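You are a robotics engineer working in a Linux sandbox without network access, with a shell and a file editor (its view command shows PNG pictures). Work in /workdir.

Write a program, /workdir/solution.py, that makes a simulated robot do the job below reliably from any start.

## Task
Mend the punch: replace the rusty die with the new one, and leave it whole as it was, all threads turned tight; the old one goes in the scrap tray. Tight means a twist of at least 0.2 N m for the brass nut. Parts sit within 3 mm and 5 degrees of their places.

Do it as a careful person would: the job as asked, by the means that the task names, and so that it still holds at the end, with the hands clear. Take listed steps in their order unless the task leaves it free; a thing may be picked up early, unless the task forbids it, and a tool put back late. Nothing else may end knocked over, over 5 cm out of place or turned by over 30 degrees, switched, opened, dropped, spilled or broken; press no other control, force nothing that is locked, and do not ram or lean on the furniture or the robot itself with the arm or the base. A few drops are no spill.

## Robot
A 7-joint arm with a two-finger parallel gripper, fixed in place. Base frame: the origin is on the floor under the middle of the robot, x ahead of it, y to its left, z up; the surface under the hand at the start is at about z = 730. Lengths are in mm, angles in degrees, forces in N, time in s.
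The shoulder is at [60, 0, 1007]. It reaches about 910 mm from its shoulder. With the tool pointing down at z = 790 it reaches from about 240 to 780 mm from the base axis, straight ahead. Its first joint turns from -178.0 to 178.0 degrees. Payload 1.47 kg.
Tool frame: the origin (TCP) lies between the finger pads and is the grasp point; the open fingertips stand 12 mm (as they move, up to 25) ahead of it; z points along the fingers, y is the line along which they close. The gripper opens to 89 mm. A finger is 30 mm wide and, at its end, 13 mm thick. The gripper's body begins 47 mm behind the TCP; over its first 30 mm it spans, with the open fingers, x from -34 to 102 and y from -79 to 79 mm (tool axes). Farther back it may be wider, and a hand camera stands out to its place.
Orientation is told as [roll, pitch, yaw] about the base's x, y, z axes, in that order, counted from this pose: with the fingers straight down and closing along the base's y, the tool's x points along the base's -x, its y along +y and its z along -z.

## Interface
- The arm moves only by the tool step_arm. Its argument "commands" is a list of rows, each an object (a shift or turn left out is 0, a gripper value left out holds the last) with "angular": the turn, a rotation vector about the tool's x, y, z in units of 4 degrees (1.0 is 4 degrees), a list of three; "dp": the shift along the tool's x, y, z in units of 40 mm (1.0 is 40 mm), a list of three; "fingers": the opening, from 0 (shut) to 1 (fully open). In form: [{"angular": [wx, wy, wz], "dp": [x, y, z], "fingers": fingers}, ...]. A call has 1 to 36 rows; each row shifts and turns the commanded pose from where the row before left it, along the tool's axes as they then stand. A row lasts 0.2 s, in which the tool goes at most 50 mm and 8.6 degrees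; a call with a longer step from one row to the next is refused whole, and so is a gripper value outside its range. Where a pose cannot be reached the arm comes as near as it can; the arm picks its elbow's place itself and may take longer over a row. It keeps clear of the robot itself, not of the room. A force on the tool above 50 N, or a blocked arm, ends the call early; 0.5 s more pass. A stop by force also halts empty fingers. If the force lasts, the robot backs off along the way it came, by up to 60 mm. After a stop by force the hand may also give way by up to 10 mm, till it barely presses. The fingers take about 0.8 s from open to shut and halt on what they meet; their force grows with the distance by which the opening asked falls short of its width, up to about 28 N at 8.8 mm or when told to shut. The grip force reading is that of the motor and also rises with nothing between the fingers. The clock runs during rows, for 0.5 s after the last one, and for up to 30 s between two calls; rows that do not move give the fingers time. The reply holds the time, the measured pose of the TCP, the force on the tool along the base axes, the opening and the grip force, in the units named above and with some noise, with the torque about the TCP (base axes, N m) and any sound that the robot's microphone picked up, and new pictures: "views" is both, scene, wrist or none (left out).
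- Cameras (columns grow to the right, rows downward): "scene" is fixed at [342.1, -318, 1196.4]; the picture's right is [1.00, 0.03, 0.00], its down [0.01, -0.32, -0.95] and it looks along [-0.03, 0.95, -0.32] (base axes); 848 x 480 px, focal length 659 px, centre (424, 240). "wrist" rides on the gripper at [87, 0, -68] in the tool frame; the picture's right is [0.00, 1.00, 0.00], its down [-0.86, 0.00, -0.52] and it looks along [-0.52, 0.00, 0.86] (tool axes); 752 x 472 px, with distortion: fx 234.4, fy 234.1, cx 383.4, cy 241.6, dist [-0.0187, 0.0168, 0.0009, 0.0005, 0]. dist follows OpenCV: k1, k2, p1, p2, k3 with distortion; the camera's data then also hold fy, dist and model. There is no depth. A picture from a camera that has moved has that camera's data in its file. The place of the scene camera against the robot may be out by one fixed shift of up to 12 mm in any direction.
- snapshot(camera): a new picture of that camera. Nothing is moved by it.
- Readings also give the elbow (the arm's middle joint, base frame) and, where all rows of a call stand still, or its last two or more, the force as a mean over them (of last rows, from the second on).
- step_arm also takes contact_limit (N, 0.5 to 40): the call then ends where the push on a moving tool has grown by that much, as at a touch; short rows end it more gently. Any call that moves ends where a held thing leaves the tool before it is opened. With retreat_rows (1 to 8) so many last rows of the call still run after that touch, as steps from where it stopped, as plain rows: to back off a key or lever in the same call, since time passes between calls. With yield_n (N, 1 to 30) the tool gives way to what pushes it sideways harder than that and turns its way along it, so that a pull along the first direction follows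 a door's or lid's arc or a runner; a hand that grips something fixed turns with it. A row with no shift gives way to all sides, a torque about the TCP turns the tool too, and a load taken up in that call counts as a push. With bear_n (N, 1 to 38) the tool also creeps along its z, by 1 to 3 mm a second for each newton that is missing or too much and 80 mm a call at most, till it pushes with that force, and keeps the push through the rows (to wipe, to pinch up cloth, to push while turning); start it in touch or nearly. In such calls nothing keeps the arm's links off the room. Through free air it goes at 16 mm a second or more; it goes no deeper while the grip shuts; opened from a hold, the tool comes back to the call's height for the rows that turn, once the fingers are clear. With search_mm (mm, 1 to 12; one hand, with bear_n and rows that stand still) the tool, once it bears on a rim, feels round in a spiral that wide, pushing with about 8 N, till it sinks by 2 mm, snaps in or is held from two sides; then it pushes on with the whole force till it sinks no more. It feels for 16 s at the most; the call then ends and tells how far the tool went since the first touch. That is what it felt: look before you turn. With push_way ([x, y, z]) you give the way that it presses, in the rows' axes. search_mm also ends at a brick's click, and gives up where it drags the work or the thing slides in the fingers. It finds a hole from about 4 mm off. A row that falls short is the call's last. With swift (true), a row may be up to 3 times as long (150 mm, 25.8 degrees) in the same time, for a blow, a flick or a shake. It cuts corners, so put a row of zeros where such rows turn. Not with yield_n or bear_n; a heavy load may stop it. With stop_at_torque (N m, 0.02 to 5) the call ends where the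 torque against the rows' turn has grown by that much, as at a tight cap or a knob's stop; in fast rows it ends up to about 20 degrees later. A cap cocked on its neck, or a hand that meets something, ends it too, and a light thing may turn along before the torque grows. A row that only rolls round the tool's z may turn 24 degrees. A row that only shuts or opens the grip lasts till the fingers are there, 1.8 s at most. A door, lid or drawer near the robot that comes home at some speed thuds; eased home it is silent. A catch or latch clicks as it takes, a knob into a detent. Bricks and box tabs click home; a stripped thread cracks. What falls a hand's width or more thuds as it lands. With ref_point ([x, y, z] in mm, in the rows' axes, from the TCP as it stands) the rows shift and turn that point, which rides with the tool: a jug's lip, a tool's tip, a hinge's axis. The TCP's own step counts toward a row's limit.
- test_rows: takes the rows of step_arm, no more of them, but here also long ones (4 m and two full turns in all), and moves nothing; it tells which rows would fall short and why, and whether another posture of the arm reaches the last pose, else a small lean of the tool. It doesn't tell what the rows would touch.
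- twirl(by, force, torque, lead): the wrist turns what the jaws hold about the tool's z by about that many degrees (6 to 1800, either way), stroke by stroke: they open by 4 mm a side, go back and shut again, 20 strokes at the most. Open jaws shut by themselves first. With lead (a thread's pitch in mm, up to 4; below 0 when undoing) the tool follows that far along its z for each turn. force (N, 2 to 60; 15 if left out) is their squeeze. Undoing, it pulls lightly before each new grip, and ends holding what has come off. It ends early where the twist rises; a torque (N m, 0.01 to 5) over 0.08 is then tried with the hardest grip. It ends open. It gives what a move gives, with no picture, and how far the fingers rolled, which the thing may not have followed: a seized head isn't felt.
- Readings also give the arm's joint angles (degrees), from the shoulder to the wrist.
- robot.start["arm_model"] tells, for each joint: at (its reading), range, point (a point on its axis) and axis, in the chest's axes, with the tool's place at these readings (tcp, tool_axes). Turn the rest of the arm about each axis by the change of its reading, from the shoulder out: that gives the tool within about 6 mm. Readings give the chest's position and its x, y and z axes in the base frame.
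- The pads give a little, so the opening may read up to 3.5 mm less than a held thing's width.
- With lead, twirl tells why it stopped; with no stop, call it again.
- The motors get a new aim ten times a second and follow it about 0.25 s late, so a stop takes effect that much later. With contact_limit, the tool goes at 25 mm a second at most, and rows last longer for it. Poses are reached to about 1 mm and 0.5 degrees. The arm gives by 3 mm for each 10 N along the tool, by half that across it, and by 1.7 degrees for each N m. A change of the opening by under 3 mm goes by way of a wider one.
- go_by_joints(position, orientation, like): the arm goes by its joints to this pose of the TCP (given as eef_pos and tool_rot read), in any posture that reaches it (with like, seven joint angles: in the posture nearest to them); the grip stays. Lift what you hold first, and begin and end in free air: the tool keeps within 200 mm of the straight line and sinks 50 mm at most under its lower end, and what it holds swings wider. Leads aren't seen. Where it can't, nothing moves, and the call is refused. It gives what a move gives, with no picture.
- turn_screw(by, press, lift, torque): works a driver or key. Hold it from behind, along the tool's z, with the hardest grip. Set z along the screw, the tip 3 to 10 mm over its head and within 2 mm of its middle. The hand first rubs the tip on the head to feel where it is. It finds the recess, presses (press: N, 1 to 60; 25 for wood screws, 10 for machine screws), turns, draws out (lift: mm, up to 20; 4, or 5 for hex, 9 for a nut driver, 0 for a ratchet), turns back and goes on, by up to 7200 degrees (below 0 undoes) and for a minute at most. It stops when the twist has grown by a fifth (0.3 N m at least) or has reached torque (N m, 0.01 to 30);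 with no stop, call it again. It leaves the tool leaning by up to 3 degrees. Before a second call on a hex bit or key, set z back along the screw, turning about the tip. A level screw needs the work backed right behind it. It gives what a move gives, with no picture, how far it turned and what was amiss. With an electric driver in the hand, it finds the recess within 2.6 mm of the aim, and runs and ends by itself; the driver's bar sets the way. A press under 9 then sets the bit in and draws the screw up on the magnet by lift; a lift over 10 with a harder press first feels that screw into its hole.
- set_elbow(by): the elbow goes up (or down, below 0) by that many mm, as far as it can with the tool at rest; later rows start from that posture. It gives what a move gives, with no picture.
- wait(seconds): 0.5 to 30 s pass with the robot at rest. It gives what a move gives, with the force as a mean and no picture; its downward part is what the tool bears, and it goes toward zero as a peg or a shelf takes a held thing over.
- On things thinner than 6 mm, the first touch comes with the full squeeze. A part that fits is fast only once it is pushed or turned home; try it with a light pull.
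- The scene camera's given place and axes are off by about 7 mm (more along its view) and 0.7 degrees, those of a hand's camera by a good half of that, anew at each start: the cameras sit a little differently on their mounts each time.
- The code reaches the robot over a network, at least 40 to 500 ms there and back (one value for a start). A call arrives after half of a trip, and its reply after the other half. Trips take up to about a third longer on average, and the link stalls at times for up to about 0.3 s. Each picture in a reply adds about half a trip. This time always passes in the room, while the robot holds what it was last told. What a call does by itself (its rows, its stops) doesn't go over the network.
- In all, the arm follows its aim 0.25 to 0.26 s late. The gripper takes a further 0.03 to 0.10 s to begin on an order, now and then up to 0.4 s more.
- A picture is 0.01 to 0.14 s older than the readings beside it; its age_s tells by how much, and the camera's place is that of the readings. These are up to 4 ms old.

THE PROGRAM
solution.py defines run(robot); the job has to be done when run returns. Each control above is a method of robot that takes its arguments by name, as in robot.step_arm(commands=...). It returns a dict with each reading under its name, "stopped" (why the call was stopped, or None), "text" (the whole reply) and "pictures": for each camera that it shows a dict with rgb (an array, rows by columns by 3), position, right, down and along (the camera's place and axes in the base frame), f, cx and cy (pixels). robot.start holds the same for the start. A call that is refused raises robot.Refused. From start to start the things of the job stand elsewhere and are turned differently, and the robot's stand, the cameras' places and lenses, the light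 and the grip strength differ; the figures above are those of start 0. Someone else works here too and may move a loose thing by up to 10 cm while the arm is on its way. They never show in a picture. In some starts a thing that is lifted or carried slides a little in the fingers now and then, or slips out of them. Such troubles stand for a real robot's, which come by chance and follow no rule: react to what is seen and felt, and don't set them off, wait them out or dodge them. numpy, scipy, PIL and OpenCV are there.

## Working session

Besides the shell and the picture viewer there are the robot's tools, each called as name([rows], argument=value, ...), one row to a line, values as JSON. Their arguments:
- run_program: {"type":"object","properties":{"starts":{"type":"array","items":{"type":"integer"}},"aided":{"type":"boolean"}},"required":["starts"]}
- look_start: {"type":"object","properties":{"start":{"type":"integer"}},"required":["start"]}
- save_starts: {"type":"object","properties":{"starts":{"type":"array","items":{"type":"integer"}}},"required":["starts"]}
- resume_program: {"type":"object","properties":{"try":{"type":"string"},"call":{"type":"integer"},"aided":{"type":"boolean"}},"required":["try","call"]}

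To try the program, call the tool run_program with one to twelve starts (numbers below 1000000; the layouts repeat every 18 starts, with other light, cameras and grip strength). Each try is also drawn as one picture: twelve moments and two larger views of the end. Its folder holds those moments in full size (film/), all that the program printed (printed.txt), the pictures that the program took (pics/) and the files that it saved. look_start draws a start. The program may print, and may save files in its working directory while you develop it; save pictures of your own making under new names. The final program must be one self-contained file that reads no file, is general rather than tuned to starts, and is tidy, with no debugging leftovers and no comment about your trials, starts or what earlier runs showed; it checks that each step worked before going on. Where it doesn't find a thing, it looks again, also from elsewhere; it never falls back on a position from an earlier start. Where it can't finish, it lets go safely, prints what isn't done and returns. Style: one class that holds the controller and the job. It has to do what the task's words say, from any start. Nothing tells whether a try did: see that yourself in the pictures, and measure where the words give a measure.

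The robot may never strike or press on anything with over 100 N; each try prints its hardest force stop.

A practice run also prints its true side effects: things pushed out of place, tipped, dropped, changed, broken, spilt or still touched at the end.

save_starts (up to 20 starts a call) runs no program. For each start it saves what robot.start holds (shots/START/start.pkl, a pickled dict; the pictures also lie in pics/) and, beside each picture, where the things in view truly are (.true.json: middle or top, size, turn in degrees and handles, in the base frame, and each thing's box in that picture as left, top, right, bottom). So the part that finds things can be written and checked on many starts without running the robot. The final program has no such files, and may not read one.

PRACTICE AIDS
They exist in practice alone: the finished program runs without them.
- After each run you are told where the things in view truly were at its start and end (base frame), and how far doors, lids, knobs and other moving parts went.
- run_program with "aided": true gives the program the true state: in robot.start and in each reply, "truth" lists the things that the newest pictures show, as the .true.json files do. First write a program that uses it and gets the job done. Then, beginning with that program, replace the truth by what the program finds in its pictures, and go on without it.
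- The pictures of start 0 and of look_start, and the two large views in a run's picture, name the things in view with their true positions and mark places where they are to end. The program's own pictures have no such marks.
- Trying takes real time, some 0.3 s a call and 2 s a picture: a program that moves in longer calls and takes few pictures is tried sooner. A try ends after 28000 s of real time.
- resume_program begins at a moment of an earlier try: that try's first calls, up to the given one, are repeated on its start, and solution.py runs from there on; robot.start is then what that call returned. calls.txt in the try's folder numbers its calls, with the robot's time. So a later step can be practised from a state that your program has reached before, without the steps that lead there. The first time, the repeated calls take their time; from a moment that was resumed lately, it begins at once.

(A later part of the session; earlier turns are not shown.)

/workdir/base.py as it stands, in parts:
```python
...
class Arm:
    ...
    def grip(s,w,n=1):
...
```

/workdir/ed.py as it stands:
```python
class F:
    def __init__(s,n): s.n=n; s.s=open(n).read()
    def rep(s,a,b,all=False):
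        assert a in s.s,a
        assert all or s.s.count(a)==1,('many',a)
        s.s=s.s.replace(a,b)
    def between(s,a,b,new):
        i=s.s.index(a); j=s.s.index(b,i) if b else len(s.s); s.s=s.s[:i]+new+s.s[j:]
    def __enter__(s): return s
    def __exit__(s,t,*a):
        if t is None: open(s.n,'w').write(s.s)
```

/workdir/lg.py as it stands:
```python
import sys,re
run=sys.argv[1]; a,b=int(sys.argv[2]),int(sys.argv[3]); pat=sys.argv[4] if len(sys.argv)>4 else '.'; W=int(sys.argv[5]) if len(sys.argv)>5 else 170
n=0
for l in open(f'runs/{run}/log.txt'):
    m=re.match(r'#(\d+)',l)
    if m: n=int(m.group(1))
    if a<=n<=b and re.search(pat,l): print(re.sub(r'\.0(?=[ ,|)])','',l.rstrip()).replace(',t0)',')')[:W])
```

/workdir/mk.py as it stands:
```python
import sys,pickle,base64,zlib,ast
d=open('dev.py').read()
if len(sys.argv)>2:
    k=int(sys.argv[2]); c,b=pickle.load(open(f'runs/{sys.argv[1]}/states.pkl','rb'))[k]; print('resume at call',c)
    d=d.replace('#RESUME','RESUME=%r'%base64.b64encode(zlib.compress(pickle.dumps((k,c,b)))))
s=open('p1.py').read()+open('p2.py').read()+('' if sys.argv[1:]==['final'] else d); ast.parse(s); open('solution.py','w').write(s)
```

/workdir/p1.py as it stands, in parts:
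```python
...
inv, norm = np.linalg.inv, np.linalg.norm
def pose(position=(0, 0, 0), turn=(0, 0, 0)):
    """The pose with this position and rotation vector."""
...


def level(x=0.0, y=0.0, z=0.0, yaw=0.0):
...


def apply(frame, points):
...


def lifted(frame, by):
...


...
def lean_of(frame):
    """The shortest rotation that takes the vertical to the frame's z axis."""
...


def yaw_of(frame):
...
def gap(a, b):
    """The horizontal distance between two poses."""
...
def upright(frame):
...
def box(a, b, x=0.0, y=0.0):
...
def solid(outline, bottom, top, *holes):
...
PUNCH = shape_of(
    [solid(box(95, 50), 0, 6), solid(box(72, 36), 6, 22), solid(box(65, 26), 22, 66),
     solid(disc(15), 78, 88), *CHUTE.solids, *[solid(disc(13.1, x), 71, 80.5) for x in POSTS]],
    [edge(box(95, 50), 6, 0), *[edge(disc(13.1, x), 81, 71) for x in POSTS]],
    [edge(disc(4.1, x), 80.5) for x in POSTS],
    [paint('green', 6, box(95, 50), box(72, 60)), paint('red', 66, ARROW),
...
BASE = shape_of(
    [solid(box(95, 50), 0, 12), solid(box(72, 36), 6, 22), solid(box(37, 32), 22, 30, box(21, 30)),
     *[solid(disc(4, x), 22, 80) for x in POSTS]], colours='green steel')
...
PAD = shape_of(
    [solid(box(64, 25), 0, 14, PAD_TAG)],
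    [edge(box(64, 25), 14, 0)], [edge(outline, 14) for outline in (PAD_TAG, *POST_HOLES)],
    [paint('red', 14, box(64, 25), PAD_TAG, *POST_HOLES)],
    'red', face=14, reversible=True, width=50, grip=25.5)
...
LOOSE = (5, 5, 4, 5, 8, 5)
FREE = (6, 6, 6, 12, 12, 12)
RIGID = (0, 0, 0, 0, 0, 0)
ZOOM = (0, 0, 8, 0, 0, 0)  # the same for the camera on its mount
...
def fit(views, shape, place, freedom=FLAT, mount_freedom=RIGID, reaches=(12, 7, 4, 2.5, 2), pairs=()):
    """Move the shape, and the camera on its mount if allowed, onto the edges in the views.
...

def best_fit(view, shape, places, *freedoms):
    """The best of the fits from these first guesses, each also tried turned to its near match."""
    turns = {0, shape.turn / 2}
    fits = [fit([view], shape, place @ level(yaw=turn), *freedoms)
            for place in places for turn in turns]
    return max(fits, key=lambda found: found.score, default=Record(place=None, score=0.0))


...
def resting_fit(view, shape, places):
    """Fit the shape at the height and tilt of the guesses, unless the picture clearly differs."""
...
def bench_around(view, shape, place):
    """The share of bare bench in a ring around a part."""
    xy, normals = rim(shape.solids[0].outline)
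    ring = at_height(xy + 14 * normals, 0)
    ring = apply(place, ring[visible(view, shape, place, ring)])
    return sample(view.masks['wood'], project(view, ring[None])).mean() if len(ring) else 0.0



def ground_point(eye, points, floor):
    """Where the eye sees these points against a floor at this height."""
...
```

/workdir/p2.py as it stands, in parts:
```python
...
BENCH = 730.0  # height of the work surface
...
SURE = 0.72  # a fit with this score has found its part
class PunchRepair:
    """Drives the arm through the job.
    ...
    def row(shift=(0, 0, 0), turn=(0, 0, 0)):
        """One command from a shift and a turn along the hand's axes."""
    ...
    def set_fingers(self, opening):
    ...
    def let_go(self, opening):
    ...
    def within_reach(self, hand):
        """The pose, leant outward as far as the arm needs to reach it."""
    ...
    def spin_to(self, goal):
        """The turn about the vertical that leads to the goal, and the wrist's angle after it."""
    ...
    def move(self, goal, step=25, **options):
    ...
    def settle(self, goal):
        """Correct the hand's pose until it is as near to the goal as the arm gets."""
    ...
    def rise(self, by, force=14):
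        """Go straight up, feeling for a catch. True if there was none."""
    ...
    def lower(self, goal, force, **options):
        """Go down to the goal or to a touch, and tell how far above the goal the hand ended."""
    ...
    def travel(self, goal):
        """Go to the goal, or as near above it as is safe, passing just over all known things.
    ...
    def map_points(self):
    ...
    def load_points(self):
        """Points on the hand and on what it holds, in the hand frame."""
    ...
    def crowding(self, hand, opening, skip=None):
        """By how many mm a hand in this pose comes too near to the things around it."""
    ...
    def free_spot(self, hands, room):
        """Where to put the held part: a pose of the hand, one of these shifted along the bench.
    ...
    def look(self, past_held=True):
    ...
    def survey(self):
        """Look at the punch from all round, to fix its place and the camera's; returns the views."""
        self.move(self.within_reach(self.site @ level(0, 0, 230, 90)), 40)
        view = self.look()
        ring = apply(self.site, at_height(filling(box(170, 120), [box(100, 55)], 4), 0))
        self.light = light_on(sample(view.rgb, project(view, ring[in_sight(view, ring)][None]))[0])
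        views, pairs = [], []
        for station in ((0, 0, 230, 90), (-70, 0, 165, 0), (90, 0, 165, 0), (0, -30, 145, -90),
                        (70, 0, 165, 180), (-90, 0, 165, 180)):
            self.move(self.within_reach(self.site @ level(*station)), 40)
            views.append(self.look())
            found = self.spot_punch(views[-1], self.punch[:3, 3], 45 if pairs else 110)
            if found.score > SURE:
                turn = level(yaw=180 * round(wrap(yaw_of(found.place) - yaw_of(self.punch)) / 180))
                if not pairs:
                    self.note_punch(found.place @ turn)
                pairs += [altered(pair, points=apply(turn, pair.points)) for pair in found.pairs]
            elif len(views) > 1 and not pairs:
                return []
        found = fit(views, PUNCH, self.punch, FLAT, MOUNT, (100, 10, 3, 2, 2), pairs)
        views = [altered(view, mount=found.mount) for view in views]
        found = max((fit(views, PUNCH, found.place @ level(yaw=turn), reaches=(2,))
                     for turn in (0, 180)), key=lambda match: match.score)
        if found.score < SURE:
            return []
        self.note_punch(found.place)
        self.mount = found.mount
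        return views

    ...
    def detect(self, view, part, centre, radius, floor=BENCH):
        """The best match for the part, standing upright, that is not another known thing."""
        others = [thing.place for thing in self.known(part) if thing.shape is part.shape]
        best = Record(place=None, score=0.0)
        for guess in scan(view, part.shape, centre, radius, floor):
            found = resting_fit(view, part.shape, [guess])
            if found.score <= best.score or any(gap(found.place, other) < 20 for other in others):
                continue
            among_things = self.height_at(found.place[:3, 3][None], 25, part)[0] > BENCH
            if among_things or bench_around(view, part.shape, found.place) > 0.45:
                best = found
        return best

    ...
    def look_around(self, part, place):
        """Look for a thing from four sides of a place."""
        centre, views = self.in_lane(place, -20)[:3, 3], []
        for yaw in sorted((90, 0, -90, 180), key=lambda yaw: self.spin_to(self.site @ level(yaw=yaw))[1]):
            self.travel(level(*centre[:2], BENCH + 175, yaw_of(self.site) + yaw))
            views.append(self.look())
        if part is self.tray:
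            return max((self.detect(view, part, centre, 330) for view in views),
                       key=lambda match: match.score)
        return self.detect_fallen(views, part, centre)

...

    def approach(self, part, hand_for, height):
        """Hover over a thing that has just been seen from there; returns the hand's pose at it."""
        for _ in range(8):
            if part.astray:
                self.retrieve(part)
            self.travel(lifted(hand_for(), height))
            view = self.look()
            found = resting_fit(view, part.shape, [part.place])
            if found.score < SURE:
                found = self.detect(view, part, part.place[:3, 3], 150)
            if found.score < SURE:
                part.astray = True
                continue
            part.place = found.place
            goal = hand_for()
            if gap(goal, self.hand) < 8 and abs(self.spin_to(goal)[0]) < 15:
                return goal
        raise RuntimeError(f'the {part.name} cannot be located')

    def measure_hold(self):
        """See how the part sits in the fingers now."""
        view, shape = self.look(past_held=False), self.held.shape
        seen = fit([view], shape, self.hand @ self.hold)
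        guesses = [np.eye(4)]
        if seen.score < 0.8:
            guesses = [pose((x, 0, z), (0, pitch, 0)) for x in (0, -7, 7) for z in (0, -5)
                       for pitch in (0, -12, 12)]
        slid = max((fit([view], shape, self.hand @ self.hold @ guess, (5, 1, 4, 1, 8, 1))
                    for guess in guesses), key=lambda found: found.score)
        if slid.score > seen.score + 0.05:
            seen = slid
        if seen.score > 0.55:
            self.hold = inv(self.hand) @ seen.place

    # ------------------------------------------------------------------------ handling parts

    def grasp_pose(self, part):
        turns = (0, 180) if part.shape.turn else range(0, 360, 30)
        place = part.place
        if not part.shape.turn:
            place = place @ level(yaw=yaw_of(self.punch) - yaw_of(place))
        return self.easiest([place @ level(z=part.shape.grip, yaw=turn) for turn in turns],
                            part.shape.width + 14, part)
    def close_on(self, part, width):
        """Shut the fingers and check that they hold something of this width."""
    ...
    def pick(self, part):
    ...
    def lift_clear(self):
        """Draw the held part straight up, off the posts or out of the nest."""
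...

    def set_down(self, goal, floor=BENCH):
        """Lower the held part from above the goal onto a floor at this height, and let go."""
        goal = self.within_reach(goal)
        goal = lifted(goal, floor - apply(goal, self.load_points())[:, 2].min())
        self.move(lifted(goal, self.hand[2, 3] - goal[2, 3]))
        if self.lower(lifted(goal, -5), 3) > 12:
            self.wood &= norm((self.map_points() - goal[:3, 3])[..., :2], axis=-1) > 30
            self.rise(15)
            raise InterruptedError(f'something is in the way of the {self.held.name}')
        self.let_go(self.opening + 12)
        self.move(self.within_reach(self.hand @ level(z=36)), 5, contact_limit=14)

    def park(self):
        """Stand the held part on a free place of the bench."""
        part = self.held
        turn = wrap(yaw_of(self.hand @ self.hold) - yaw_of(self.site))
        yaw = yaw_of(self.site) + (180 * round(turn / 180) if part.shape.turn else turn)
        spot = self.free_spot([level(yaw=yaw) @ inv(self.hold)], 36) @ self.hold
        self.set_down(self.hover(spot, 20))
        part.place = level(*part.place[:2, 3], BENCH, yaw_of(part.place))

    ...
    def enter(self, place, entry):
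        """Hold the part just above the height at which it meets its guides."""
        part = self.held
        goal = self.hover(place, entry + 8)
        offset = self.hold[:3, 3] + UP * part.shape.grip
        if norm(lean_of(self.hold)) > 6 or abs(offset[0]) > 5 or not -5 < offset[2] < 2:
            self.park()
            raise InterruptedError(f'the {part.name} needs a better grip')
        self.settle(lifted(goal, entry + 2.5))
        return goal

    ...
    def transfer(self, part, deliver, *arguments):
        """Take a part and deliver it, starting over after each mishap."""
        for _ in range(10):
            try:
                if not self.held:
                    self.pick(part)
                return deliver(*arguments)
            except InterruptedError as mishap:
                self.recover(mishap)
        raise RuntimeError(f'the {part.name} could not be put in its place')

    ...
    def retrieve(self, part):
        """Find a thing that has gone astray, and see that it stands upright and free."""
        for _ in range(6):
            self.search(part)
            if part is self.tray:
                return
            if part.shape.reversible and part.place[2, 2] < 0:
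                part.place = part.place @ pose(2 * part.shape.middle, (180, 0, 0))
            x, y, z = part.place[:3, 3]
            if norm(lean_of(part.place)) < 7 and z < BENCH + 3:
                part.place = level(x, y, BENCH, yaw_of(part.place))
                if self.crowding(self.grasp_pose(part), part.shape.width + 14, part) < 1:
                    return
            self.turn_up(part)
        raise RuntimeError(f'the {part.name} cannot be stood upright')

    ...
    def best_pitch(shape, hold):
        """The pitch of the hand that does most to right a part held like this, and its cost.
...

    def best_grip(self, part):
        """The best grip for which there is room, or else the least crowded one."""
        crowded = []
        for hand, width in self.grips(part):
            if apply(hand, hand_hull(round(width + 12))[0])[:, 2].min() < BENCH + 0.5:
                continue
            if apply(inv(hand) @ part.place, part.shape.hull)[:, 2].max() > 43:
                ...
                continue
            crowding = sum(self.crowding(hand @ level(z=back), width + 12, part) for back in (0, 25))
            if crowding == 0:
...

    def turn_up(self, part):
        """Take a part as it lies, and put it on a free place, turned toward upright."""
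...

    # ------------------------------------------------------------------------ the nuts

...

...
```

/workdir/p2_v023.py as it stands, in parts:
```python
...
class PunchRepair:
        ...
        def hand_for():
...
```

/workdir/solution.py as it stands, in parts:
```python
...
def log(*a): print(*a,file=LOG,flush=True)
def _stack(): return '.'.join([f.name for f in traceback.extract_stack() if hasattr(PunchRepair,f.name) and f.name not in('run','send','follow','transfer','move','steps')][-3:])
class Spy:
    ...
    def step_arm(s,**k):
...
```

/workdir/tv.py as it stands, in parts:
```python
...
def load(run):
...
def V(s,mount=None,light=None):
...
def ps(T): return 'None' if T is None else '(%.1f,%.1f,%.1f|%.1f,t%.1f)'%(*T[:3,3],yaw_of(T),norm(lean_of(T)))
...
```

```bash
cd /workdir && grep -H -B3 -A1 -E "fit measure_hold .* 0\.[0-6][0-9]?$" runs/03[56]*/log.txt | grep -v start130 | cut -c1-200 | sed 's/runs\/03._start//; s/\/log.txt//' | head -60; python lg.py 036_start101 225 245 . 200
```

```text
103-#116 193.9 park.hover.travel n13 (-59.3,-99.6,64.1|87.6,t0.2) F -0.14 0.07 0.12 Tz -0.02 w 26.5 q7 -143 
103-#117 194.9 hover.measure_hold.look n1 (-59.4,-99.6,64.0|87.6,t0.1) F 0.03 -0.07 -0.43 Tz 0.01 w 26.5 q7 -143 
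103-  PIC 7 nut(-59.6,-98.5,26.0|-126.1,t1)
103:  > fit measure_hold (-60.2,-103.1,36.5|87.6,t0.1) 0.22
103-  > measure_hold ('(1.0,-0.0,-36.4|0.0,t0.7)', '(-59.3,-98.5,27.6|87.6,t0.8)')
--
103-#238 394.3 park.hover.travel n17 (-199.6,-30.2,71.9|0.1,t0.1) F -0.26 0.21 -2.55 Tz -0.02 w 44.0 q7 -34 
103-#239 395.3 hover.measure_hold.look n1 (-199.6,-30.2,72.0|0.1,t0.1) F -0.12 0.24 -2.59 Tz 0.0 w 44.0 q7 -34 
103-  PIC 10 head(-198.8,-29.7,31.0|-0.1,t0)
103:  > fit measure_hold (-199.7,-31.4,36.8|0.2,t0.0) 0.44
103-  > measure_hold ('(1.3,0.3,-41.3|0.1,t0.2)', '(-198.2,-29.9,30.7|0.1,t0.2)')
--
103-#293 510.4 enter.hover.travel n22 (-0.9,0.4,118.3|179.8,t0.6) F 1.3 -0.6 -3.4 Tz 0.0 w 50.0 q7 113 
103-#294 511.4 hover.measure_hold.look n1 (-0.8,0.4,118.4|179.8,t0.6) F 0.1 0.01 -2.69 Tz -0.01 w 50.0 q7 113 
103-  PIC 18 die(-0.7,1.1,91.0|-0.1,t0)
103:  > fit measure_hold (-1.2,0.1,91.2|-0.3,t0.2) 0.68
103-  > measure_hold ('(-0.4,0.5,-27.1|179.8,t1.4)', '(-0.6,0.1,91.3|-0.4,t1.1)')
--
111-#258 425.4 park.hover.travel n19 (-189.6,-81.2,62.3|-0.1,t0.1) F -0.01 0.26 -0.95 Tz 0.05 w 50.1 q7 -44 
111-#259 426.3 hover.measure_hold.look n1 (-189.5,-81.2,62.4|-0.1,t0.1) F -0.11 0.11 -1.19 Tz -0.02 w 50.1 q7 -44 
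111-  PIC 12 pad(-191.1,-80.6,31.0|-0.0,t0)
111:  > fit measure_hold (-191.3,-81.7,36.6|1.6,t0.1) 0.34
111-  > measure_hold ('(-0.5,-0.3,-31.3|0.0,t0.8)', '(-190.1,-81.4,31.1|-0.1,t0.8)')
--
111-#294 511.6 enter.hover.travel n22 (-1.3,-0.1,119.6|179.9,t1.1) F 0.14 0.08 -2.91 Tz -0.01 w 50.1 q7 100 
111-#295 512.5 hover.measure_hold.look n1 (-1.1,-0.2,119.6|179.9,t1.1) F 0.02 0.11 -2.68 Tz 0.01 w 50.1 q7 100 
111-  PIC 19 die(-1.6,-0.1,89.0|-0.0,t1)
111:  > fit measure_hold (1.6,-0.4,92.0|2.4,t0.1) 0.53
111-  > measure_hold ('(-0.3,0.4,-30.2|-179.7,t1.3)', '(-1.3,-0.3,89.4|0.2,t0.5)')
--
101-  > approach ('scrap tray', '(-249.9,110.0,-4.3|180.0,t0.5)')
101-#282 537.7 scrap.measure_hold.look n1 (-253.9,115.2,98.3|-89.8,t17.2) F -0.1 0.24 -2.94 Tz 0.01 w 50.0 q7 35 
101-  PIC 24 rusty die(-257.4,119.8,61.0|88.9,t17) scrap tray(-249.7,110.6,0.0|-0.1,t0)
101:  > fit measure_hold (-258.3,121.5,72.5|90.3,t17.2) 0.59
101-  > measure_hold ('(0.8,0.1,-27.8|-179.9,t0.1)', '(-258.5,121.2,71.5|90.3,t17.3)')
--
101-#304 585.6 enter.hover.travel n24 (-2.6,-2.0,117.8|-0.3,t0.2) F -0.02 0.39 -2.58 Tz 0.0 w 49.8 q7 -67 
101-#305 586.4 hover.measure_hold.look n1 (-2.4,-2.0,117.7|-0.4,t0.2) F 0.05 -0.34 -2.89 Tz -0.01 w 49.8 q7 -67 
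101-  PIC 28 die(-1.7,-2.2,91.0|-0.1,t0)
101:  > fit measure_hold (-1.1,-1.9,90.6|-0.1,t0.1) 0.68
101-  > measure_hold ('(1.4,0.1,-27.1|0.3,t0.3)', '(-1.1,-1.9,90.6|-0.1,t0.1)')
--
101-#354 698.0 enter.hover.travel n18 (0.5,-1.1,115.7|179.8,t0.1) F 0.0 0.3 -3.1 Tz 0.0 w 43.9 q7 104 
101-#355 698.8 hover.measure_hold.look n1 (0.3,-1.1,115.8|179.9,t0.1) F -0.12 0.0 -2.67 Tz 0.0 w 43.9 q7 104 
101-  PIC 39 die(0.5,-0.1,22.0|-0.1,t0) pad(-0.2,0.6,40.0|-0.1,t0) head(0.5,-1.5,81.0|-0.1,t1)
101:  > fit measure_hold (-1.1,-1.0,80.1|-0.4,t0.1) 0.64
101-  > measure_hold ('(1.4,0.0,-35.7|179.6,t0.2)', '(-1.1,-1.0,80.1|-0.4,t0.1)')
--
1010-#304 462.5 enter.hover.travel n21 (-1.4,0.5,118.1|-0.4,t0.2) F 0.1 -0.6 -1.9 Tz 0.02 w 49.9 q7 -45 
1010-#305 463.2 hover.measure_hold.look n1 (-1.3,0.6,118.2|-0.4,t0.2) F -0.19 -0.3 -2.92 Tz 0.0 w 49.9 q7 -45 
1010-  PIC 18 die(-0.7,0.8,88.0|0.0,t0)
1010:  > fit measure_hold (-3.4,0.4,91.9|1.2,t0.4) 0.4
1010-  > measure_hold ('(1.9,0.3,-30.7|0.1,t0.7)', '(0.5,0.8,87.5|-0.3,t0.5)')
--
--
--
--
--
#225 358.2 pick.lift_clear.rise n10 (-1.1,0.6,111.4|-0.2,t0.1) F 0.5 0.4 -1.5 Tz 0.03 w 50.2 q7 -70
  > free_spot (200,80,25.3|-0.2,t0.1)
#226 364.2 park.hover.travel n22 (199.2,81.6,61.3|-0.2) F -0.5 0 0.5 Tz -0.04 w 50.2 q7 -94
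#227 365 hover.measure_hold.look n1 (199.3,81.6,61.1|-0.2) F 0.05 0.33 -0.62 Tz -0.02 w 50.2 q7 -94
  PIC 12 pad(200,81.6,36|-0.1)
  > fit measure_hold (200.3,81.7,35.8|-0.1,t0.1) 0.8
  > measure_hold ('(1,0.1,-25.3|0.1,t0.1)', '(200.3,81.7,35.8|-0.1,t0.1)')
#228 367.8 park.set_down n1 (200.1,79.5,61.2|-0.2) F 0.1 -0.5 -0.8 Tz -0.04 w 50.2 q7 -94
#229 370.9 park.set_down.lower n11 (200.6,81.8,25.2|0.3,t0.1) F 0.4 -0.5 -0.1 Tz 0 w 50.2 q7 -94 STOP row 11: touch
#230 371.9 set_down.let_go.set_fingers n1 (201.1,81.1,25.3|0.3,t0.1) F 0.16 -0.06 -0.01 Tz -0.01 w 62.7 q7 -94
#231 374.1 park.set_down n8 (200.9,79.9,59.4|0.3,t0.1) F 0.6 -1.3 -0.2 Tz 0 w 62.7 q7 -94
== step 5 at call 231
#232 375.3 pick.set_fingers n1 (201,79.8,59.3|0.3,t0.1) F -0.2 -0.06 -0.18 Tz -0.02 w 88.8 q7 -94
#233 380.8 pick.approach.travel n21 (-0.6,3,89.2|-0.3,t0.3) F -1 0.3 0.6 Tz -0.01 w 88.8 q7 -70
#234 381.6 pick.approach.look n1 (-0.6,3,89.2|-0.3,t0.3) F -0.29 0 -0.02 Tz -0.01 w 88.8 q7 -70
  PIC 13 rusty die(0.5,-0.1,22|-0.1)
  > resting_fit approach (-0.4,-0,22|0.8) 0.67
  > detect ('rusty die', (), '(0.2,-0.9,0|-90.2)', 0.44)
#235 388.1 search.look_around.travel n17 (-0.3,-20.7,175.4|90.3,t0.1) F 0.2 -0.3 -0.5 Tz 0.02 w 88.8 q7 -157
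#236 388.9 search.look_around.look n1 (-0.3,-20.9,175.1|90.3,t0.1) F -0.1 0.05 -0.12 Tz 0.02 w 88.8 q7 -157
  PIC 14 nut(60.4,-98.5,0|-125.1) rusty die(0.5,-0.1,22|-0.1)
#237 393.3 search.look_around.travel n17 (0.6,-19.9,174.7|-0.1,t0.2) F 0 -0.2 -0.9 Tz 0.02 w 88.8 q7 -70
#238 394.1 search.look_around.look n1 (0.6,-19.9,174.7|-0.1,t0.2) F 0.42 -0.02 -0.13 Tz 0 w 88.8 q7 -70
  PIC 15 nut(60.4,-98.5,0|-125.1) rusty die(0.5,-0.1,22|-0.1)
#239 398.4 search.look_around.travel n16 (0.2,-20.6,177|-90,t0.3) F 0.4 -0.2 -0.1 Tz 0 w 88.8 q7 19
#240 399.2 search.look_around.look n1 (0.2,-20.8,176.7|-89.9,t0.3) F 0.3 -0.1 -0.08 Tz 0.03 w 88.8 q7 19
  PIC 16 nut(60.4,-98.5,0|-125.1) rusty die(0.5,-0.1,22|-0.1)
#241 403.8 search.look_around.travel n17 (-0.4,-20.5,174.3|179.9,t0.2) F -1 -0.3 -0.2 Tz 0.01 w 88.8 q7 105
#242 404.6 search.look_around.look n1 (-0.3,-20.6,174|-180,t0.2) F -0.07 -0.12 0.14 Tz 0 w 88.8 q7 105
  PIC 17 nut(60.4,-98.5,0|-125.1) rusty die(0.5,-0.1,22|-0.1)
  > look_around ('rusty die', '(-0,1,21.9|0.1,t3)', 0.73)
  > best_grip ('rusty die', '(0.2,-0.7,53.9|0.1,t3)', 50, 'hold', '(0,0,-32|0,t0.1)', [0, 0.1], 'crowd 0.0')
#243 432.9 retrieve.turn_up.set_fingers n1 (-0.3,-20.6,174|-180,t0.2) F 0.01 -0.06 -0.21 Tz 0 w 61.9 q7 105
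#244 434.1 turn_up.swing.travel n3 (-0.3,-20.6,174|-180,t0.2) F 0.2 0.1 -0.5 Tz 0.03 w 61.9 q7 105
#245 441.1 turn_up.swing.travel n29 (1.3,-2.8,104.5|-0.1,t0.2) F 0.7 0.6 -0.2 Tz -0.03 w 61.9 q7 -68
```

```bash
cd /workdir && cat > /tmp/e.py <<'EOF'
from ed import F
with F('p1.py') as f:
    f.rep("solid(box(37, 32), 22, 30, box(21, 30))","solid(box(37, 32), 22, 30, box(21, 50))")
    f.rep('''def best_fit(view, shape, places, *freedoms):''','''def best_of(matches):
    return max(matches, key=lambda found: found.score, default=Record(place=None, score=0.0))


def best_fit(view, shape, places, *freedoms):''')
    f.rep('''    fits = [fit([view], shape, place @ level(yaw=turn), *freedoms)
            for place in places for turn in turns]
    return max(fits, key=lambda found: found.score, default=Record(place=None, score=0.0))''',
'''    return best_of(fit([view], shape, place @ level(yaw=turn), *freedoms)
                   for place in places for turn in turns)''')
    f.between("    best = Record(place=None, score=0.0)\n    for place, flip",None,'''    matches = []
    for place, flip, yaw in product(places, (0, 180), range(0, max(shape.turn, 1), 90)):
        guess = place @ pose(shape.middle, (flip, 0, 0)) @ level(yaw=yaw) @ pose(-shape.middle)
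        found = fit(views, shape, guess, FREE, reaches=(9, 5, 3, 2))
        found.score -= 0.05 * max(floor - 2 - apply(found.place, shape.hull)[:, 2].min(), 0)
        matches.append(found)
    return best_of(matches)


''')
    f.rep("else 0.0\n\n\n\n","else 0.0\n\n\n")
with F('p2.py') as f:
    f.rep('''        found = max((fit(views, PUNCH, found.place @ level(yaw=turn), reaches=(2,))
                     for turn in (0, 180)), key=lambda match: match.score)''','''        found = best_of(fit(views, PUNCH, found.place @ level(yaw=turn), reaches=(2,))
                        for turn in (0, 180))''')
    f.rep('''            return max((self.detect(view, part, centre, 330) for view in views),
                       key=lambda match: match.score)''','''            return best_of(self.detect(view, part, centre, 330) for view in views)''')
    f.between("    def approach(","    # ------------------------------------------------------------------------ handling parts",'''    def approach(self, part, hand_for, height):
        """Hover over a thing that has just been seen from there; returns the hand's pose at it."""
        enough = 0.6
        for _ in range(8):
            if part.astray:
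                self.retrieve(part)
                enough -= 0.08  # several views now agree on the place
            self.travel(lifted(hand_for(), height))
            view = self.look()
            found = resting_fit(view, part.shape, [part.place])
            if found.score < SURE:
                found = best_of([found, self.detect(view, part, part.place[:3, 3], 150)])
            if found.score < enough:
                part.astray = True
                continue
            part.place = found.place
            goal = hand_for()
            if gap(goal, self.hand) < 8 and abs(self.spin_to(goal)[0]) < 15:
                return goal
        raise RuntimeError(f'the {part.name} cannot be located')

    def measure_hold(self):
        """See how the part sits in the fingers now: it may have slid, or swung about its grip."""
        view, shape = self.look(past_held=False), self.held.shape
        seen = fit([view], shape, self.hand @ self.hold)
        for enough, slides, sags, swings in ((1, [0], [0], [0]), (0.8, (0, -7, 7), (0, -5), (0, -12, 12)),
                                             (0.55, range(-36, 37, 12), [-3], range(-90, 91, 15))):
            if seen.score < enough:
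                guesses = (pose((0, 0, z - 15), (0, swing, 0)) @ pose((x, 0, 15)) @ self.hold
                           for x, z, swing in product(slides, sags, swings))
                moved = best_of(fit([view], shape, self.hand @ guess, SLIDING) for guess in guesses)
                if moved.score > seen.score + 0.05:
                    seen = moved
        if seen.score > 0.55:
            self.hold = inv(self.hand) @ seen.place
        if self.crooked():
            raise InterruptedError(f'the {self.held.name} has swung round in the fingers')

    def crooked(self):
        return self.held and norm(lean_of(self.hold)) > 15

''')
    f.rep('''                if not self.held:
                    self.pick(part)''','''                if self.crooked():
                    self.lay_down()
                if not self.held:
                    self.pick(part)''')
    f.between("            x, y, z = part.place[:3, 3]\n","        raise RuntimeError(f'the {part.name} cannot be stood",'''            if norm(lean_of(part.place)) < 7:
                if part.place[2, 3] < BENCH + 3:
                    part.place = level(*part.place[:2, 3], BENCH, yaw_of(part.place))
                if self.grip_crowding(self.grasp_pose(part), part.shape.width, part) < 1:
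                    return
            self.take_as_it_lies(part)
            self.lay_down()
''')
    f.rep('''    def best_grip(self, part):''','''    def grip_crowding(self, hand, width, part):
        """How near the hand comes to other things on its way to a grip, and as it shuts."""
        return sum(self.crowding(hand @ level(z=back), width + spare, part)
                   for back, spare in ((25, 12), (0, 12), (0, -4)))

    def best_grip(self, part):''')
    f.rep("crowding = sum(self.crowding(hand @ level(z=back), width + 12, part) for back in (0, 25))","crowding = self.grip_crowding(hand, width, part)")
    f.between("    def turn_up(","    # ------------------------------------------------------------------------ the nuts",'''    def take_as_it_lies(self, part):
        hand, width = self.best_grip(part)
        self.set_fingers(width + 12)
        self.swing(hand @ level(z=50))
        self.move(hand @ level(z=50), 8, contact_limit=8)
        self.settle(hand @ level(z=50))
        self.move(hand, 4, contact_limit=5)
        self.close_on(part, width)
        self.lift_clear()

    def lay_down(self):
        """Put the held part on a free place, turned as far toward upright as the hand can."""
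        part, pitch = self.held, self.best_pitch(self.held.shape, self.hold)[1]
        spot = self.free_spot([level(yaw=yaw) @ pose(turn=(0, pitch, 0))
                               for yaw in yaw_of(self.site) + np.arange(0, 360, 30)], 60)
        self.swing(lifted(spot, 20))
        self.set_down(spot)
        self.travel(upright(self.hand))
        self.set_fingers(89)
        part.astray = True

''')
with F('p1.py') as f:
    f.rep("FREE = (6, 6, 6, 12, 12, 12)\n","SLIDING = (5, 1, 4, 1, 8, 1)\nFREE = (6, 6, 6, 12, 12, 12)\n")
EOF
PYTHONPATH=. python /tmp/e.py && python mk.py && cat tv.py | head -40
```

```text
import time,sys,pickle
from p1 import *
import vw
def load(run):
    S=vw.load(run)
    if S and S[-1].get('punch') is not None:
        v=V(S[0]); g=apply(S[-1]['punch'],at_height(filling(box(170,120),[box(100,55)],4),0)); g=g[in_sight(v,g)]
        L=light_on(sample(v.rgb,project(v,g[None]))[0])
        for s in S: s['light']=L
    return S
def hand_of(s):
    H=pose(s['eef_pos']); H[:3,:3]=Rotation.from_euler('xyz',s['tool_rot'],degrees=True).as_matrix(); return H
def V(s,mount=None,light=None):
    v=make_view(s['pic'],light or s.get('light') or PLAIN_LIGHT,[(gripper(s['w']),hand_of(s))] if s['cam']=='wrist' else []); v.opening=s['w']; v.hand=hand_of(s)
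    mount=s.get('mount') if mount is None else mount
    if mount is not None and s['cam']=='wrist': v.mount=mount
    return v
def ps(T): return 'None' if T is None else '(%.1f,%.1f,%.1f|%.1f,t%.1f)'%(*T[:3,3],yaw_of(T),norm(lean_of(T)))
def ms(M): return np.round([*M[:3,3],*rotation_of(M)],2).tolist()
def draw(v,items,half=None,sc=2):
    im=cv2.resize(v.rgb[:,:,::-1].astype(np.uint8),None,fx=sc,fy=sc,interpolation=cv2.INTER_CUBIC)
    for sh,T in items:
        P,_=visible_edges(v,sh,T)
        for q in project(v,apply(T,P)): cv2.circle(im,tuple(np.round(((q+.5)*sc-.5)*16).astype(int).tolist()),12,(255,0,255),-1,cv2.LINE_AA,4)
    if half:
        c=(project(v,apply(items[0][1],[0,0,items[0][0].face]))*sc).astype(int); im=cv2.getRectSubPix(im,(2*half[0],2*half[1]),(float(c[0]),float(c[1])))
    return im
def sheet(ims,cols,name='v/o.png'):
    ims=list(ims)
    while len(ims)%cols: ims.append(0*ims[0])
    cv2.imwrite(name,np.vstack([np.hstack(ims[i:i+cols]) for i in range(0,len(ims),cols)]))
STARTS=(1,2,4,6,7,8,9,12,13,15,16,17)
```

```bash
cd /workdir && cat > t16.py <<'EOF'
import time
from tv import *
exec(open('p2.py').read())
S=load('036_start130')
for i in range(16,21):
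    s=S[i]; j=PunchRepair.__new__(PunchRepair); j.state=dict(eef_pos=s['eef_pos'],tool_rot=s['tool_rot'],gripper_width=s['w'])
    j.look=lambda past_held=False:V(s); j.held=Record(shape=PAD,name='pad'); j.hold=s['hold']; t=time.time()
    try: j.measure_hold()
    except InterruptedError as e: print(e)
    print(i,ps(j.hold),ps(inv(s['punch'])@j.hand@j.hold),np.round(apply(j.hand@j.hold,PAD.middle),1),[(x['centre'],x['tilt']) for x in s['truth'] if 'pad' in x['name']],fit([V(s)],PAD,j.hand@j.hold).score,time.time()-t)
EOF
OMP_NUM_THREADS=1 python t16.py
```

```text
16 (0.4,0.5,-19.8|-0.2,t0.2) (180.5,-87.2,41.2|0.1,t0.5) [192.9 348.4 778.2] [([173.0, 367.0, 781.0], 46)] 0.11169391568708682 5.1625847816467285
17 (0.4,0.5,-19.8|-0.2,t0.2) (309.7,-77.6,38.8|-0.0,t1.0) [291.3 263.9 775.8] [([271.0, 283.0, 779.0], 44)] 0.12205121471655593 4.66262149810791
18 (0.4,0.5,-19.8|-0.2,t0.2) (380.3,11.7,38.5|-0.0,t0.2) [404.2 277.3 775.5] [([383.0, 297.0, 779.0], 44)] 0.09202483187077946 4.317552328109741
19 (0.4,0.5,-19.8|-0.2,t0.2) (308.9,99.4,41.7|0.1,t0.2) [415.7 389.9 778.7] [([395.0, 410.0, 783.0], 43)] 0.10708113291903121 6.290447473526001
20 (0.4,0.5,-19.8|-0.2,t0.2) (200.8,91.3,38.2|-0.1,t0.3) [333.4 460.4 775.2] [([312.0, 481.0, 786.0], 25)] 0.09421926761204776 6.364926338195801
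```

```bash
cd /workdir && cat > /tmp/e.py <<'EOF'
from ed import F
with F('p2.py') as f:
    f.rep('''        if self.crooked():
            raise InterruptedError(f'the {self.held.name} has swung round in the fingers')

    def crooked(self):
        return self.held and norm(lean_of(self.hold)) > 15
''','''        if norm(lean_of(self.hold)) > 15:
            raise InterruptedError(f'the {self.held.name} has swung round in the fingers')
''')
    f.rep('''        for _ in range(10):
            try:
                if self.crooked():
                    self.lay_down()''','''        for attempt in range(10):
            try:
                if attempt and self.held:
                    self.lay_down()''')
    f.rep('''            self.park()
            raise InterruptedError(f'the {part.name} needs a better grip')''','''            raise InterruptedError(f'the {part.name} needs a better grip')''')
    f.between("    def set_down(","    def park(",'''    def set_down(self, goal, floor=BENCH, slack=7):
        """Lower the held part from above the goal onto a floor at this height, and let go."""
        goal = self.within_reach(goal)
        goal = lifted(goal, floor - apply(goal, self.load_points())[:, 2].min())
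        self.move(lifted(goal, self.hand[2, 3] - goal[2, 3]))
        early = self.lower(lifted(goal, -50), 3) - 50
        if early > slack:
            self.wood &= norm((self.map_points() - goal[:3, 3])[..., :2], axis=-1) > 30
            self.hold = lifted(self.hold, -early)  # or else the part hangs lower than is known
            self.rise(15)
            raise InterruptedError(f'something is in the way of the {self.held.name}')
        self.let_go(self.opening + 12)
        self.move(self.within_reach(self.hand @ level(z=36)), 5, contact_limit=14)

''')
    f.rep("        self.set_down(spot)\n","        self.set_down(spot, slack=np.inf)\n")
EOF
PYTHONPATH=. python /tmp/e.py && cat > exp.py <<'EOF'


# ======== practice only: let go of the carried part now and then, to exercise the recovery ========
_rng=np.random.default_rng(); _DROPS={'n':0}; _send=PunchRepair.send
def _dropping(self,rows,**o):
    moving=self.held and len(rows)>5 and 'travel' in _stack() and any(r.get('dp') for r in rows)
    if moving and _DROPS['n']<5 and _DROPS.get(self.held.name,0)<(3 if self.held.name=='nut' else 1) and _rng.random()<0.4:
        _DROPS['n']+=1; _DROPS[self.held.name]=_DROPS.get(self.held.name,0)+1
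        k=int(_rng.integers(1,min(len(rows),33))); log('  > INJECT',self.held.name,k,len(rows))
        rows=rows[:k]+[dict(r,fingers=min((self.opening+12)/89,1)) for r in rows[k:k+2]]
        self.state=self.robot.step_arm(commands=rows)
        self.state=self.robot.step_arm(commands=[self.row(self.hand[2,:3]*20)]*2)
        return _send(self,[{'fingers':0}])
    return _send(self,rows,**o)
PunchRepair.send=_dropping
EOF
python mk.py && cat exp.py >> solution.py
```

```text
(no output)
```

run_program(starts=[0,3,7,12], aided=true)

```text
start 0: the program ran to its end; ended at 1004 s after 541 calls; force stops 0; side effects: none; picture: runs/037_start0/film.png
truly, at the start (base frame, mm): die middle [464.0, 469.0, 739.0], turned -152.0 degrees; stripper pad middle [304.0, 431.0, 777.0], turned -45.0 degrees; punch head middle [304.0, 431.0, 795.0], turned -45.0 degrees; brass nut middle [269.0, 467.0, 803.0], turned -45.0 degrees; brass nut middle [339.0, 396.0, 803.0], turned -45.0 degrees; rusty die middle [304.0, 431.0, 761.0], turned -45.0 degrees; scrap tray top [205.0, 686.0, 734.0], turned -45.0 degrees
truly, at the end (base frame, mm): die middle [304.0, 431.0, 761.0], turned -45.0 degrees; stripper pad middle [303.0, 431.0, 777.0], turned -45.0 degrees; punch head middle [304.0, 431.0, 795.0], turned -45.0 degrees; brass nut middle [269.0, 467.0, 804.0], turned 106.0 degrees; rusty die middle [204.0, 686.0, 743.0], turned -135.0 degrees; scrap tray top [205.0, 686.0, 734.0], turned -45.0 degrees; leaflet middle [579.0, 583.0, 863.0], turned -47.0 degrees; scrap tray middle [205.0, 686.0, 745.0], turned -45.0 degrees
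Trying again: the nut slipped out of the fingers.
Trying again: the fingers missed the nut.
Trying again: the head slipped out of the fingers.
Trying again: the nut slipped out of the fingers.
Trying again: the nut slipped out of the fingers.
Stopped: the nut is not to be seen. Not done: fitting the second nut, tightening the nuts, the last check.

start 3: the program ran to its end; ended at 1047 s after 608 calls; force stops 0; side effects: none; picture: runs/037_start3/film.png
truly, at the start (base frame, mm): die middle [529.0, 530.0, 739.0], turned -103.0 degrees; stripper pad middle [339.0, 537.0, 777.0], turned -45.0 degrees; punch head middle [339.0, 537.0, 795.0], turned -45.0 degrees; brass nut middle [304.0, 573.0, 803.0], turned -45.0 degrees; brass nut middle [375.0, 502.0, 803.0], turned -45.0 degrees; rusty die middle [339.0, 537.0, 761.0], turned -45.0 degrees; scrap tray top [240.0, 792.0, 734.0], turned -45.0 degrees
truly, at the end (base frame, mm): die middle [339.0, 538.0, 761.0], turned -45.0 degrees; stripper pad middle [339.0, 537.0, 777.0], turned -45.0 degrees; punch head middle [339.0, 537.0, 795.0], turned -45.0 degrees; brass nut middle [304.0, 573.0, 803.0], turned -141.0 degrees; brass nut middle [375.0, 502.0, 803.0], turned 48.0 degrees; rusty die middle [238.0, 795.0, 743.0], turned 46.0 degrees; scrap tray top [240.0, 792.0, 734.0], turned -45.0 degrees; scrap tray middle [240.0, 792.0, 745.0], turned -45.0 degrees; leaflet middle [496.0, 851.0, 863.0], turned -58.0 degrees
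Trying again: the nut slipped out of the fingers.
The punch has its new die, and the rusty one is in the scrap tray.

start 7: the program ran to its end; ended at 797 s after 382 calls; force stops 0; side effects: none; picture: runs/037_start7/film.png
truly, at the start (base frame, mm): die middle [378.0, 385.0, 739.0], turned -40.0 degrees; stripper pad middle [163.0, 502.0, 777.0], turned -45.0 degrees; punch head middle [163.0, 502.0, 795.0], turned -45.0 degrees; brass nut middle [127.0, 537.0, 803.0], turned -45.0 degrees; brass nut middle [198.0, 467.0, 803.0], turned -45.0 degrees; rusty die middle [163.0, 502.0, 761.0], turned -45.0 degrees; scrap tray top [64.0, 757.0, 734.0], turned -45.0 degrees
truly, at the end (base frame, mm): die middle [378.0, 385.0, 739.0], turned -40.0 degrees; stripper pad middle [186.0, 338.0, 737.0], turned -45.0 degrees; punch head middle [-34.0, 572.0, 752.0], turned -45.0 degrees; brass nut middle [42.0, 481.0, 737.0], turned -176.0 degrees; brass nut middle [263.0, 261.0, 737.0], turned 124.0 degrees; rusty die middle [36.0, 615.0, 739.0], turned -135.0 degrees; scrap tray top [64.0, 757.0, 734.0], turned -45.0 degrees; scrap tray middle [64.0, 757.0, 745.0], turned -45.0 degrees; leaflet middle [377.0, 744.0, 863.0], turned -41.0 degrees
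Trying again: the nut slipped out of the fingers.
Trying again: the nut slipped out of the fingers.
Trying again: the rusty die slipped out of the fingers.
Stopped: the way of the hand is blocked. Not done: scrapping the rusty die, fitting the new die, fitting the pad, fitting the head, fitting the first nut, fitting the second nut, tightening the nuts, the last check.

start 12: the program ran to its end; ended at 644 s after 335 calls; force stops 0; side effects: none; picture: runs/037_start12/film.png
truly, at the start (base frame, mm): die middle [286.0, 609.0, 739.0], turned 112.0 degrees; stripper pad middle [198.0, 467.0, 777.0], turned -45.0 degrees; punch head middle [198.0, 467.0, 795.0], turned -45.0 degrees; brass nut middle [163.0, 502.0, 803.0], turned -45.0 degrees; brass nut middle [233.0, 431.0, 803.0], turned -45.0 degrees; rusty die middle [198.0, 467.0, 761.0], turned -45.0 degrees; scrap tray top [99.0, 721.0, 734.0], turned -45.0 degrees
truly, at the end (base frame, mm): die middle [304.0, 596.0, 755.0], turned 176.0 degrees; stripper pad middle [36.0, 486.0, 737.0], turned -45.0 degrees; punch head middle [269.0, 269.0, 752.0], turned -45.0 degrees; brass nut middle [69.0, 580.0, 737.0], turned -163.0 degrees; brass nut middle [333.0, 332.0, 737.0], turned -119.0 degrees; rusty die middle [101.0, 723.0, 743.0], turned 45.0 degrees; scrap tray top [99.0, 721.0, 734.0], turned -45.0 degrees; scrap tray middle [99.0, 721.0, 745.0], turned -45.0 degrees; leaflet middle [420.0, 738.0, 863.0], turned -36.0 degrees
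Trying again: the nut slipped out of the fingers.
Trying again: the nut slipped out of the fingers.
Trying again: the new die slipped out of the fingers.
Traceback (most recent call last):
  File "solution.py", line 1665, in run
    try: j.run()
         ~~~~~^^
  File "solution.py", line 1596, in run
    step()
    ~~~~^^
  File "solution.py", line 1664, in <lambda>
    PunchRepair.steps=lambda self:[(n,(lambda k=k,f=f:(_save(j,k),f()))) for k,(n,f) in enumerate(st) if k>=first]
                                                                  ~^^
  File "solution.py", line 1573, in <lambda>
    ('fitting the new die', lambda: self.transfer(self.die, self.insert, 9)),
                                    ~~~~~~~~~~~~~^^^^^^^^^^^^^^^^^^^^^^^^^^
  File "solution.py", line 1248, in transfer
    self.pick(part)
    ~~~~~~~~~^^^^^^
  File "solution.py", line 1130, in pick
    goal = self.approach(part, lambda: self.grasp_pose(part), 40)
  File "solution.py", line 1628, in g
    o=f(self,*a,**k); log('  >',name,fmt(self,a,o)); return o
  File "solution.py", line 1075, in approach
    self.retrieve(part)
    ~~~~~~~~~~~~~^^^^^^
  File "solution.py", line 1275, in retrieve
    self.take_as_it_lies(part)
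    ~~~~~~~~~~~~~~~~~~~~^^^^^^
  File "solution.py", line 1346, in take_as_it_lies
    self.set_fingers(width + 12)
    ~~~~~~~~~~~~~~~~^^^^^^^^^^^^
  File "solution.py", line 732, in set_fingers
    self.send([{'fingers': min(opening / 89, 1.0)}] + [{}] * (opening == 0))
                                                      ~~~~~^~~~~~~~~~~~~~~~
TypeError: can't multiply sequence by non-int of type 'numpy.bool'
```

```bash
cd /workdir && for r in runs/037*; do echo $r; python lg.py ${r#runs/} 0 2000 'INJECT|> recover|> look_around|best_grip|passed its|blocked' 200; done
```

```text
runs/037_start0
  > INJECT nut 9 12
  > recover the nut slipped out of the fingers
  > look_around ('nut', '(-86.2,-93.3,-1|-135,t0.6)', 0.94)
  > recover the fingers missed the nut
  > look_around ('nut', '(-151.1,-58.4,-1|-157.6,t1.8)', 0.92)
  > INJECT head 2 17
  > recover the head slipped out of the fingers
  > look_around ('head', '(198.6,-2,-1.1|1.3,t0.7)', 0.9)
  > INJECT nut 4 14
  > recover the nut slipped out of the fingers
  > look_around ('nut', '(-134.2,-51.6,-0.4|45.1,t0.5)', 0.92)
  > INJECT nut 10 13
  > recover the nut slipped out of the fingers
  > look_around ('nut', 'None', 0)
  > look_around ('nut', 'None', 0)
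  > look_around ('nut', 'None', 0)
  > look_around ('nut', 'None', 0)
runs/037_start12
  > INJECT nut 11 14
  > recover the nut slipped out of the fingers
  > look_around ('nut', '(-158.7,-0.2,-0.6|135.5,t3.1)', 0.92)
  > INJECT nut 7 14
  > recover the nut slipped out of the fingers
  > look_around ('nut', '(110,30.7,18.2|-167.5,t162.1)', 0.77)
  > best_grip ('nut', '(118.1,30.2,28.2|-3.6,t8.8)', 26.4, 'hold', '(-6.4,0,-11.1|-163.8,t170.9)', [81.6, 68.0], 'crowd 0.0')
  > look_around ('nut', '(190,-0.7,-0.9|132.5,t1.6)', 0.94)
  > INJECT new die 11 43
  > recover the new die slipped out of the fingers
  > look_around ('new die', '(-10.5,160.9,22.9|-139.7,t89.5)', 0.73)
  > best_grip ('new die', '(-20.2,164.3,33.8|40.7,t25)', np.float64(18), 'hold', '(0,-9,-12|-155.4,t90)', [30, 65.4], 'crowd 0.0')
runs/037_start3
  > INJECT nut 1 14
  > recover the nut slipped out of the fingers
  > look_around ('nut', '(168.9,0.4,-0.6|135.3,t1)', 0.94)
runs/037_start7
  > INJECT nut 8 12
  > recover the nut slipped out of the fingers
  > look_around ('nut', '(-65.1,-76.7,0|148.3,t6.4)', 0.93)
  > INJECT nut 5 14
  > recover the nut slipped out of the fingers
  > look_around ('nut', '(242.3,-8.2,13.9|17.3,t176.1)', 0.81)
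  > look_around ('nut', '(242.1,-8.3,14.2|151.6,t179.5)', 0.79)
  > best_grip ('nut', '(241.7,-4.9,30.2|-84,t25)', 26.4, 'hold', '(-3.7,-0,-16|-124.4,t154.5)', [30, 64.5], 'crowd 0.0')
  > look_around ('nut', '(225.6,-47.1,12.4|-47,t89.6)', 0.91)
  > best_grip ('nut', '(210.2,-47.1,30.7|0,t16.5)', 26.4, 'hold', '(9.6,0,-21.9|-47,t73)', [5, 68.0], 'crowd 0.0')
  > look_around ('nut', '(195.8,-50.5,-0.6|0.7,t1.3)', 0.95)
  > INJECT rusty die 10 30
  > recover the rusty die slipped out of the fingers
  > look_around ('rusty die', '(-127.3,0.5,3.3|59.9,t6.5)', 0.95)
  > best_grip ('rusty die', '(-130.1,1.3,33.2|-120.3,t5.5)', 50, 'hold', '(-0.5,-0,-30|-180,t3.1)', [0, -3.1], 'crowd 0.0')
#375 782.8 search.look_around.travel n17 (-169.8,-19.7,164.4|-131.9,t0.1) F 0.8 0.8 -0.5 Tz -0.02 w 88.4 q7 63 STOP row 10: the arm was blocked (arm near the robot's body)
#377 786.3 search.look_around.travel n11 (-170.4,-19.7,189.7|-142.3,t0.1) F -0.1 -0.2 -0.8 Tz 0 w 88.4 q7 74 STOP row 5: the arm was blocked (arm near the robot's body)
#379 791 search.look_around.travel n11 (-169.6,-19.6,195.6|-179.8,t0.2) F -0.2 -0.3 0.1 Tz 0.01 w 88.4 q7 111 STOP row 11: the arm was blocked (arm near the robot's body)
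```

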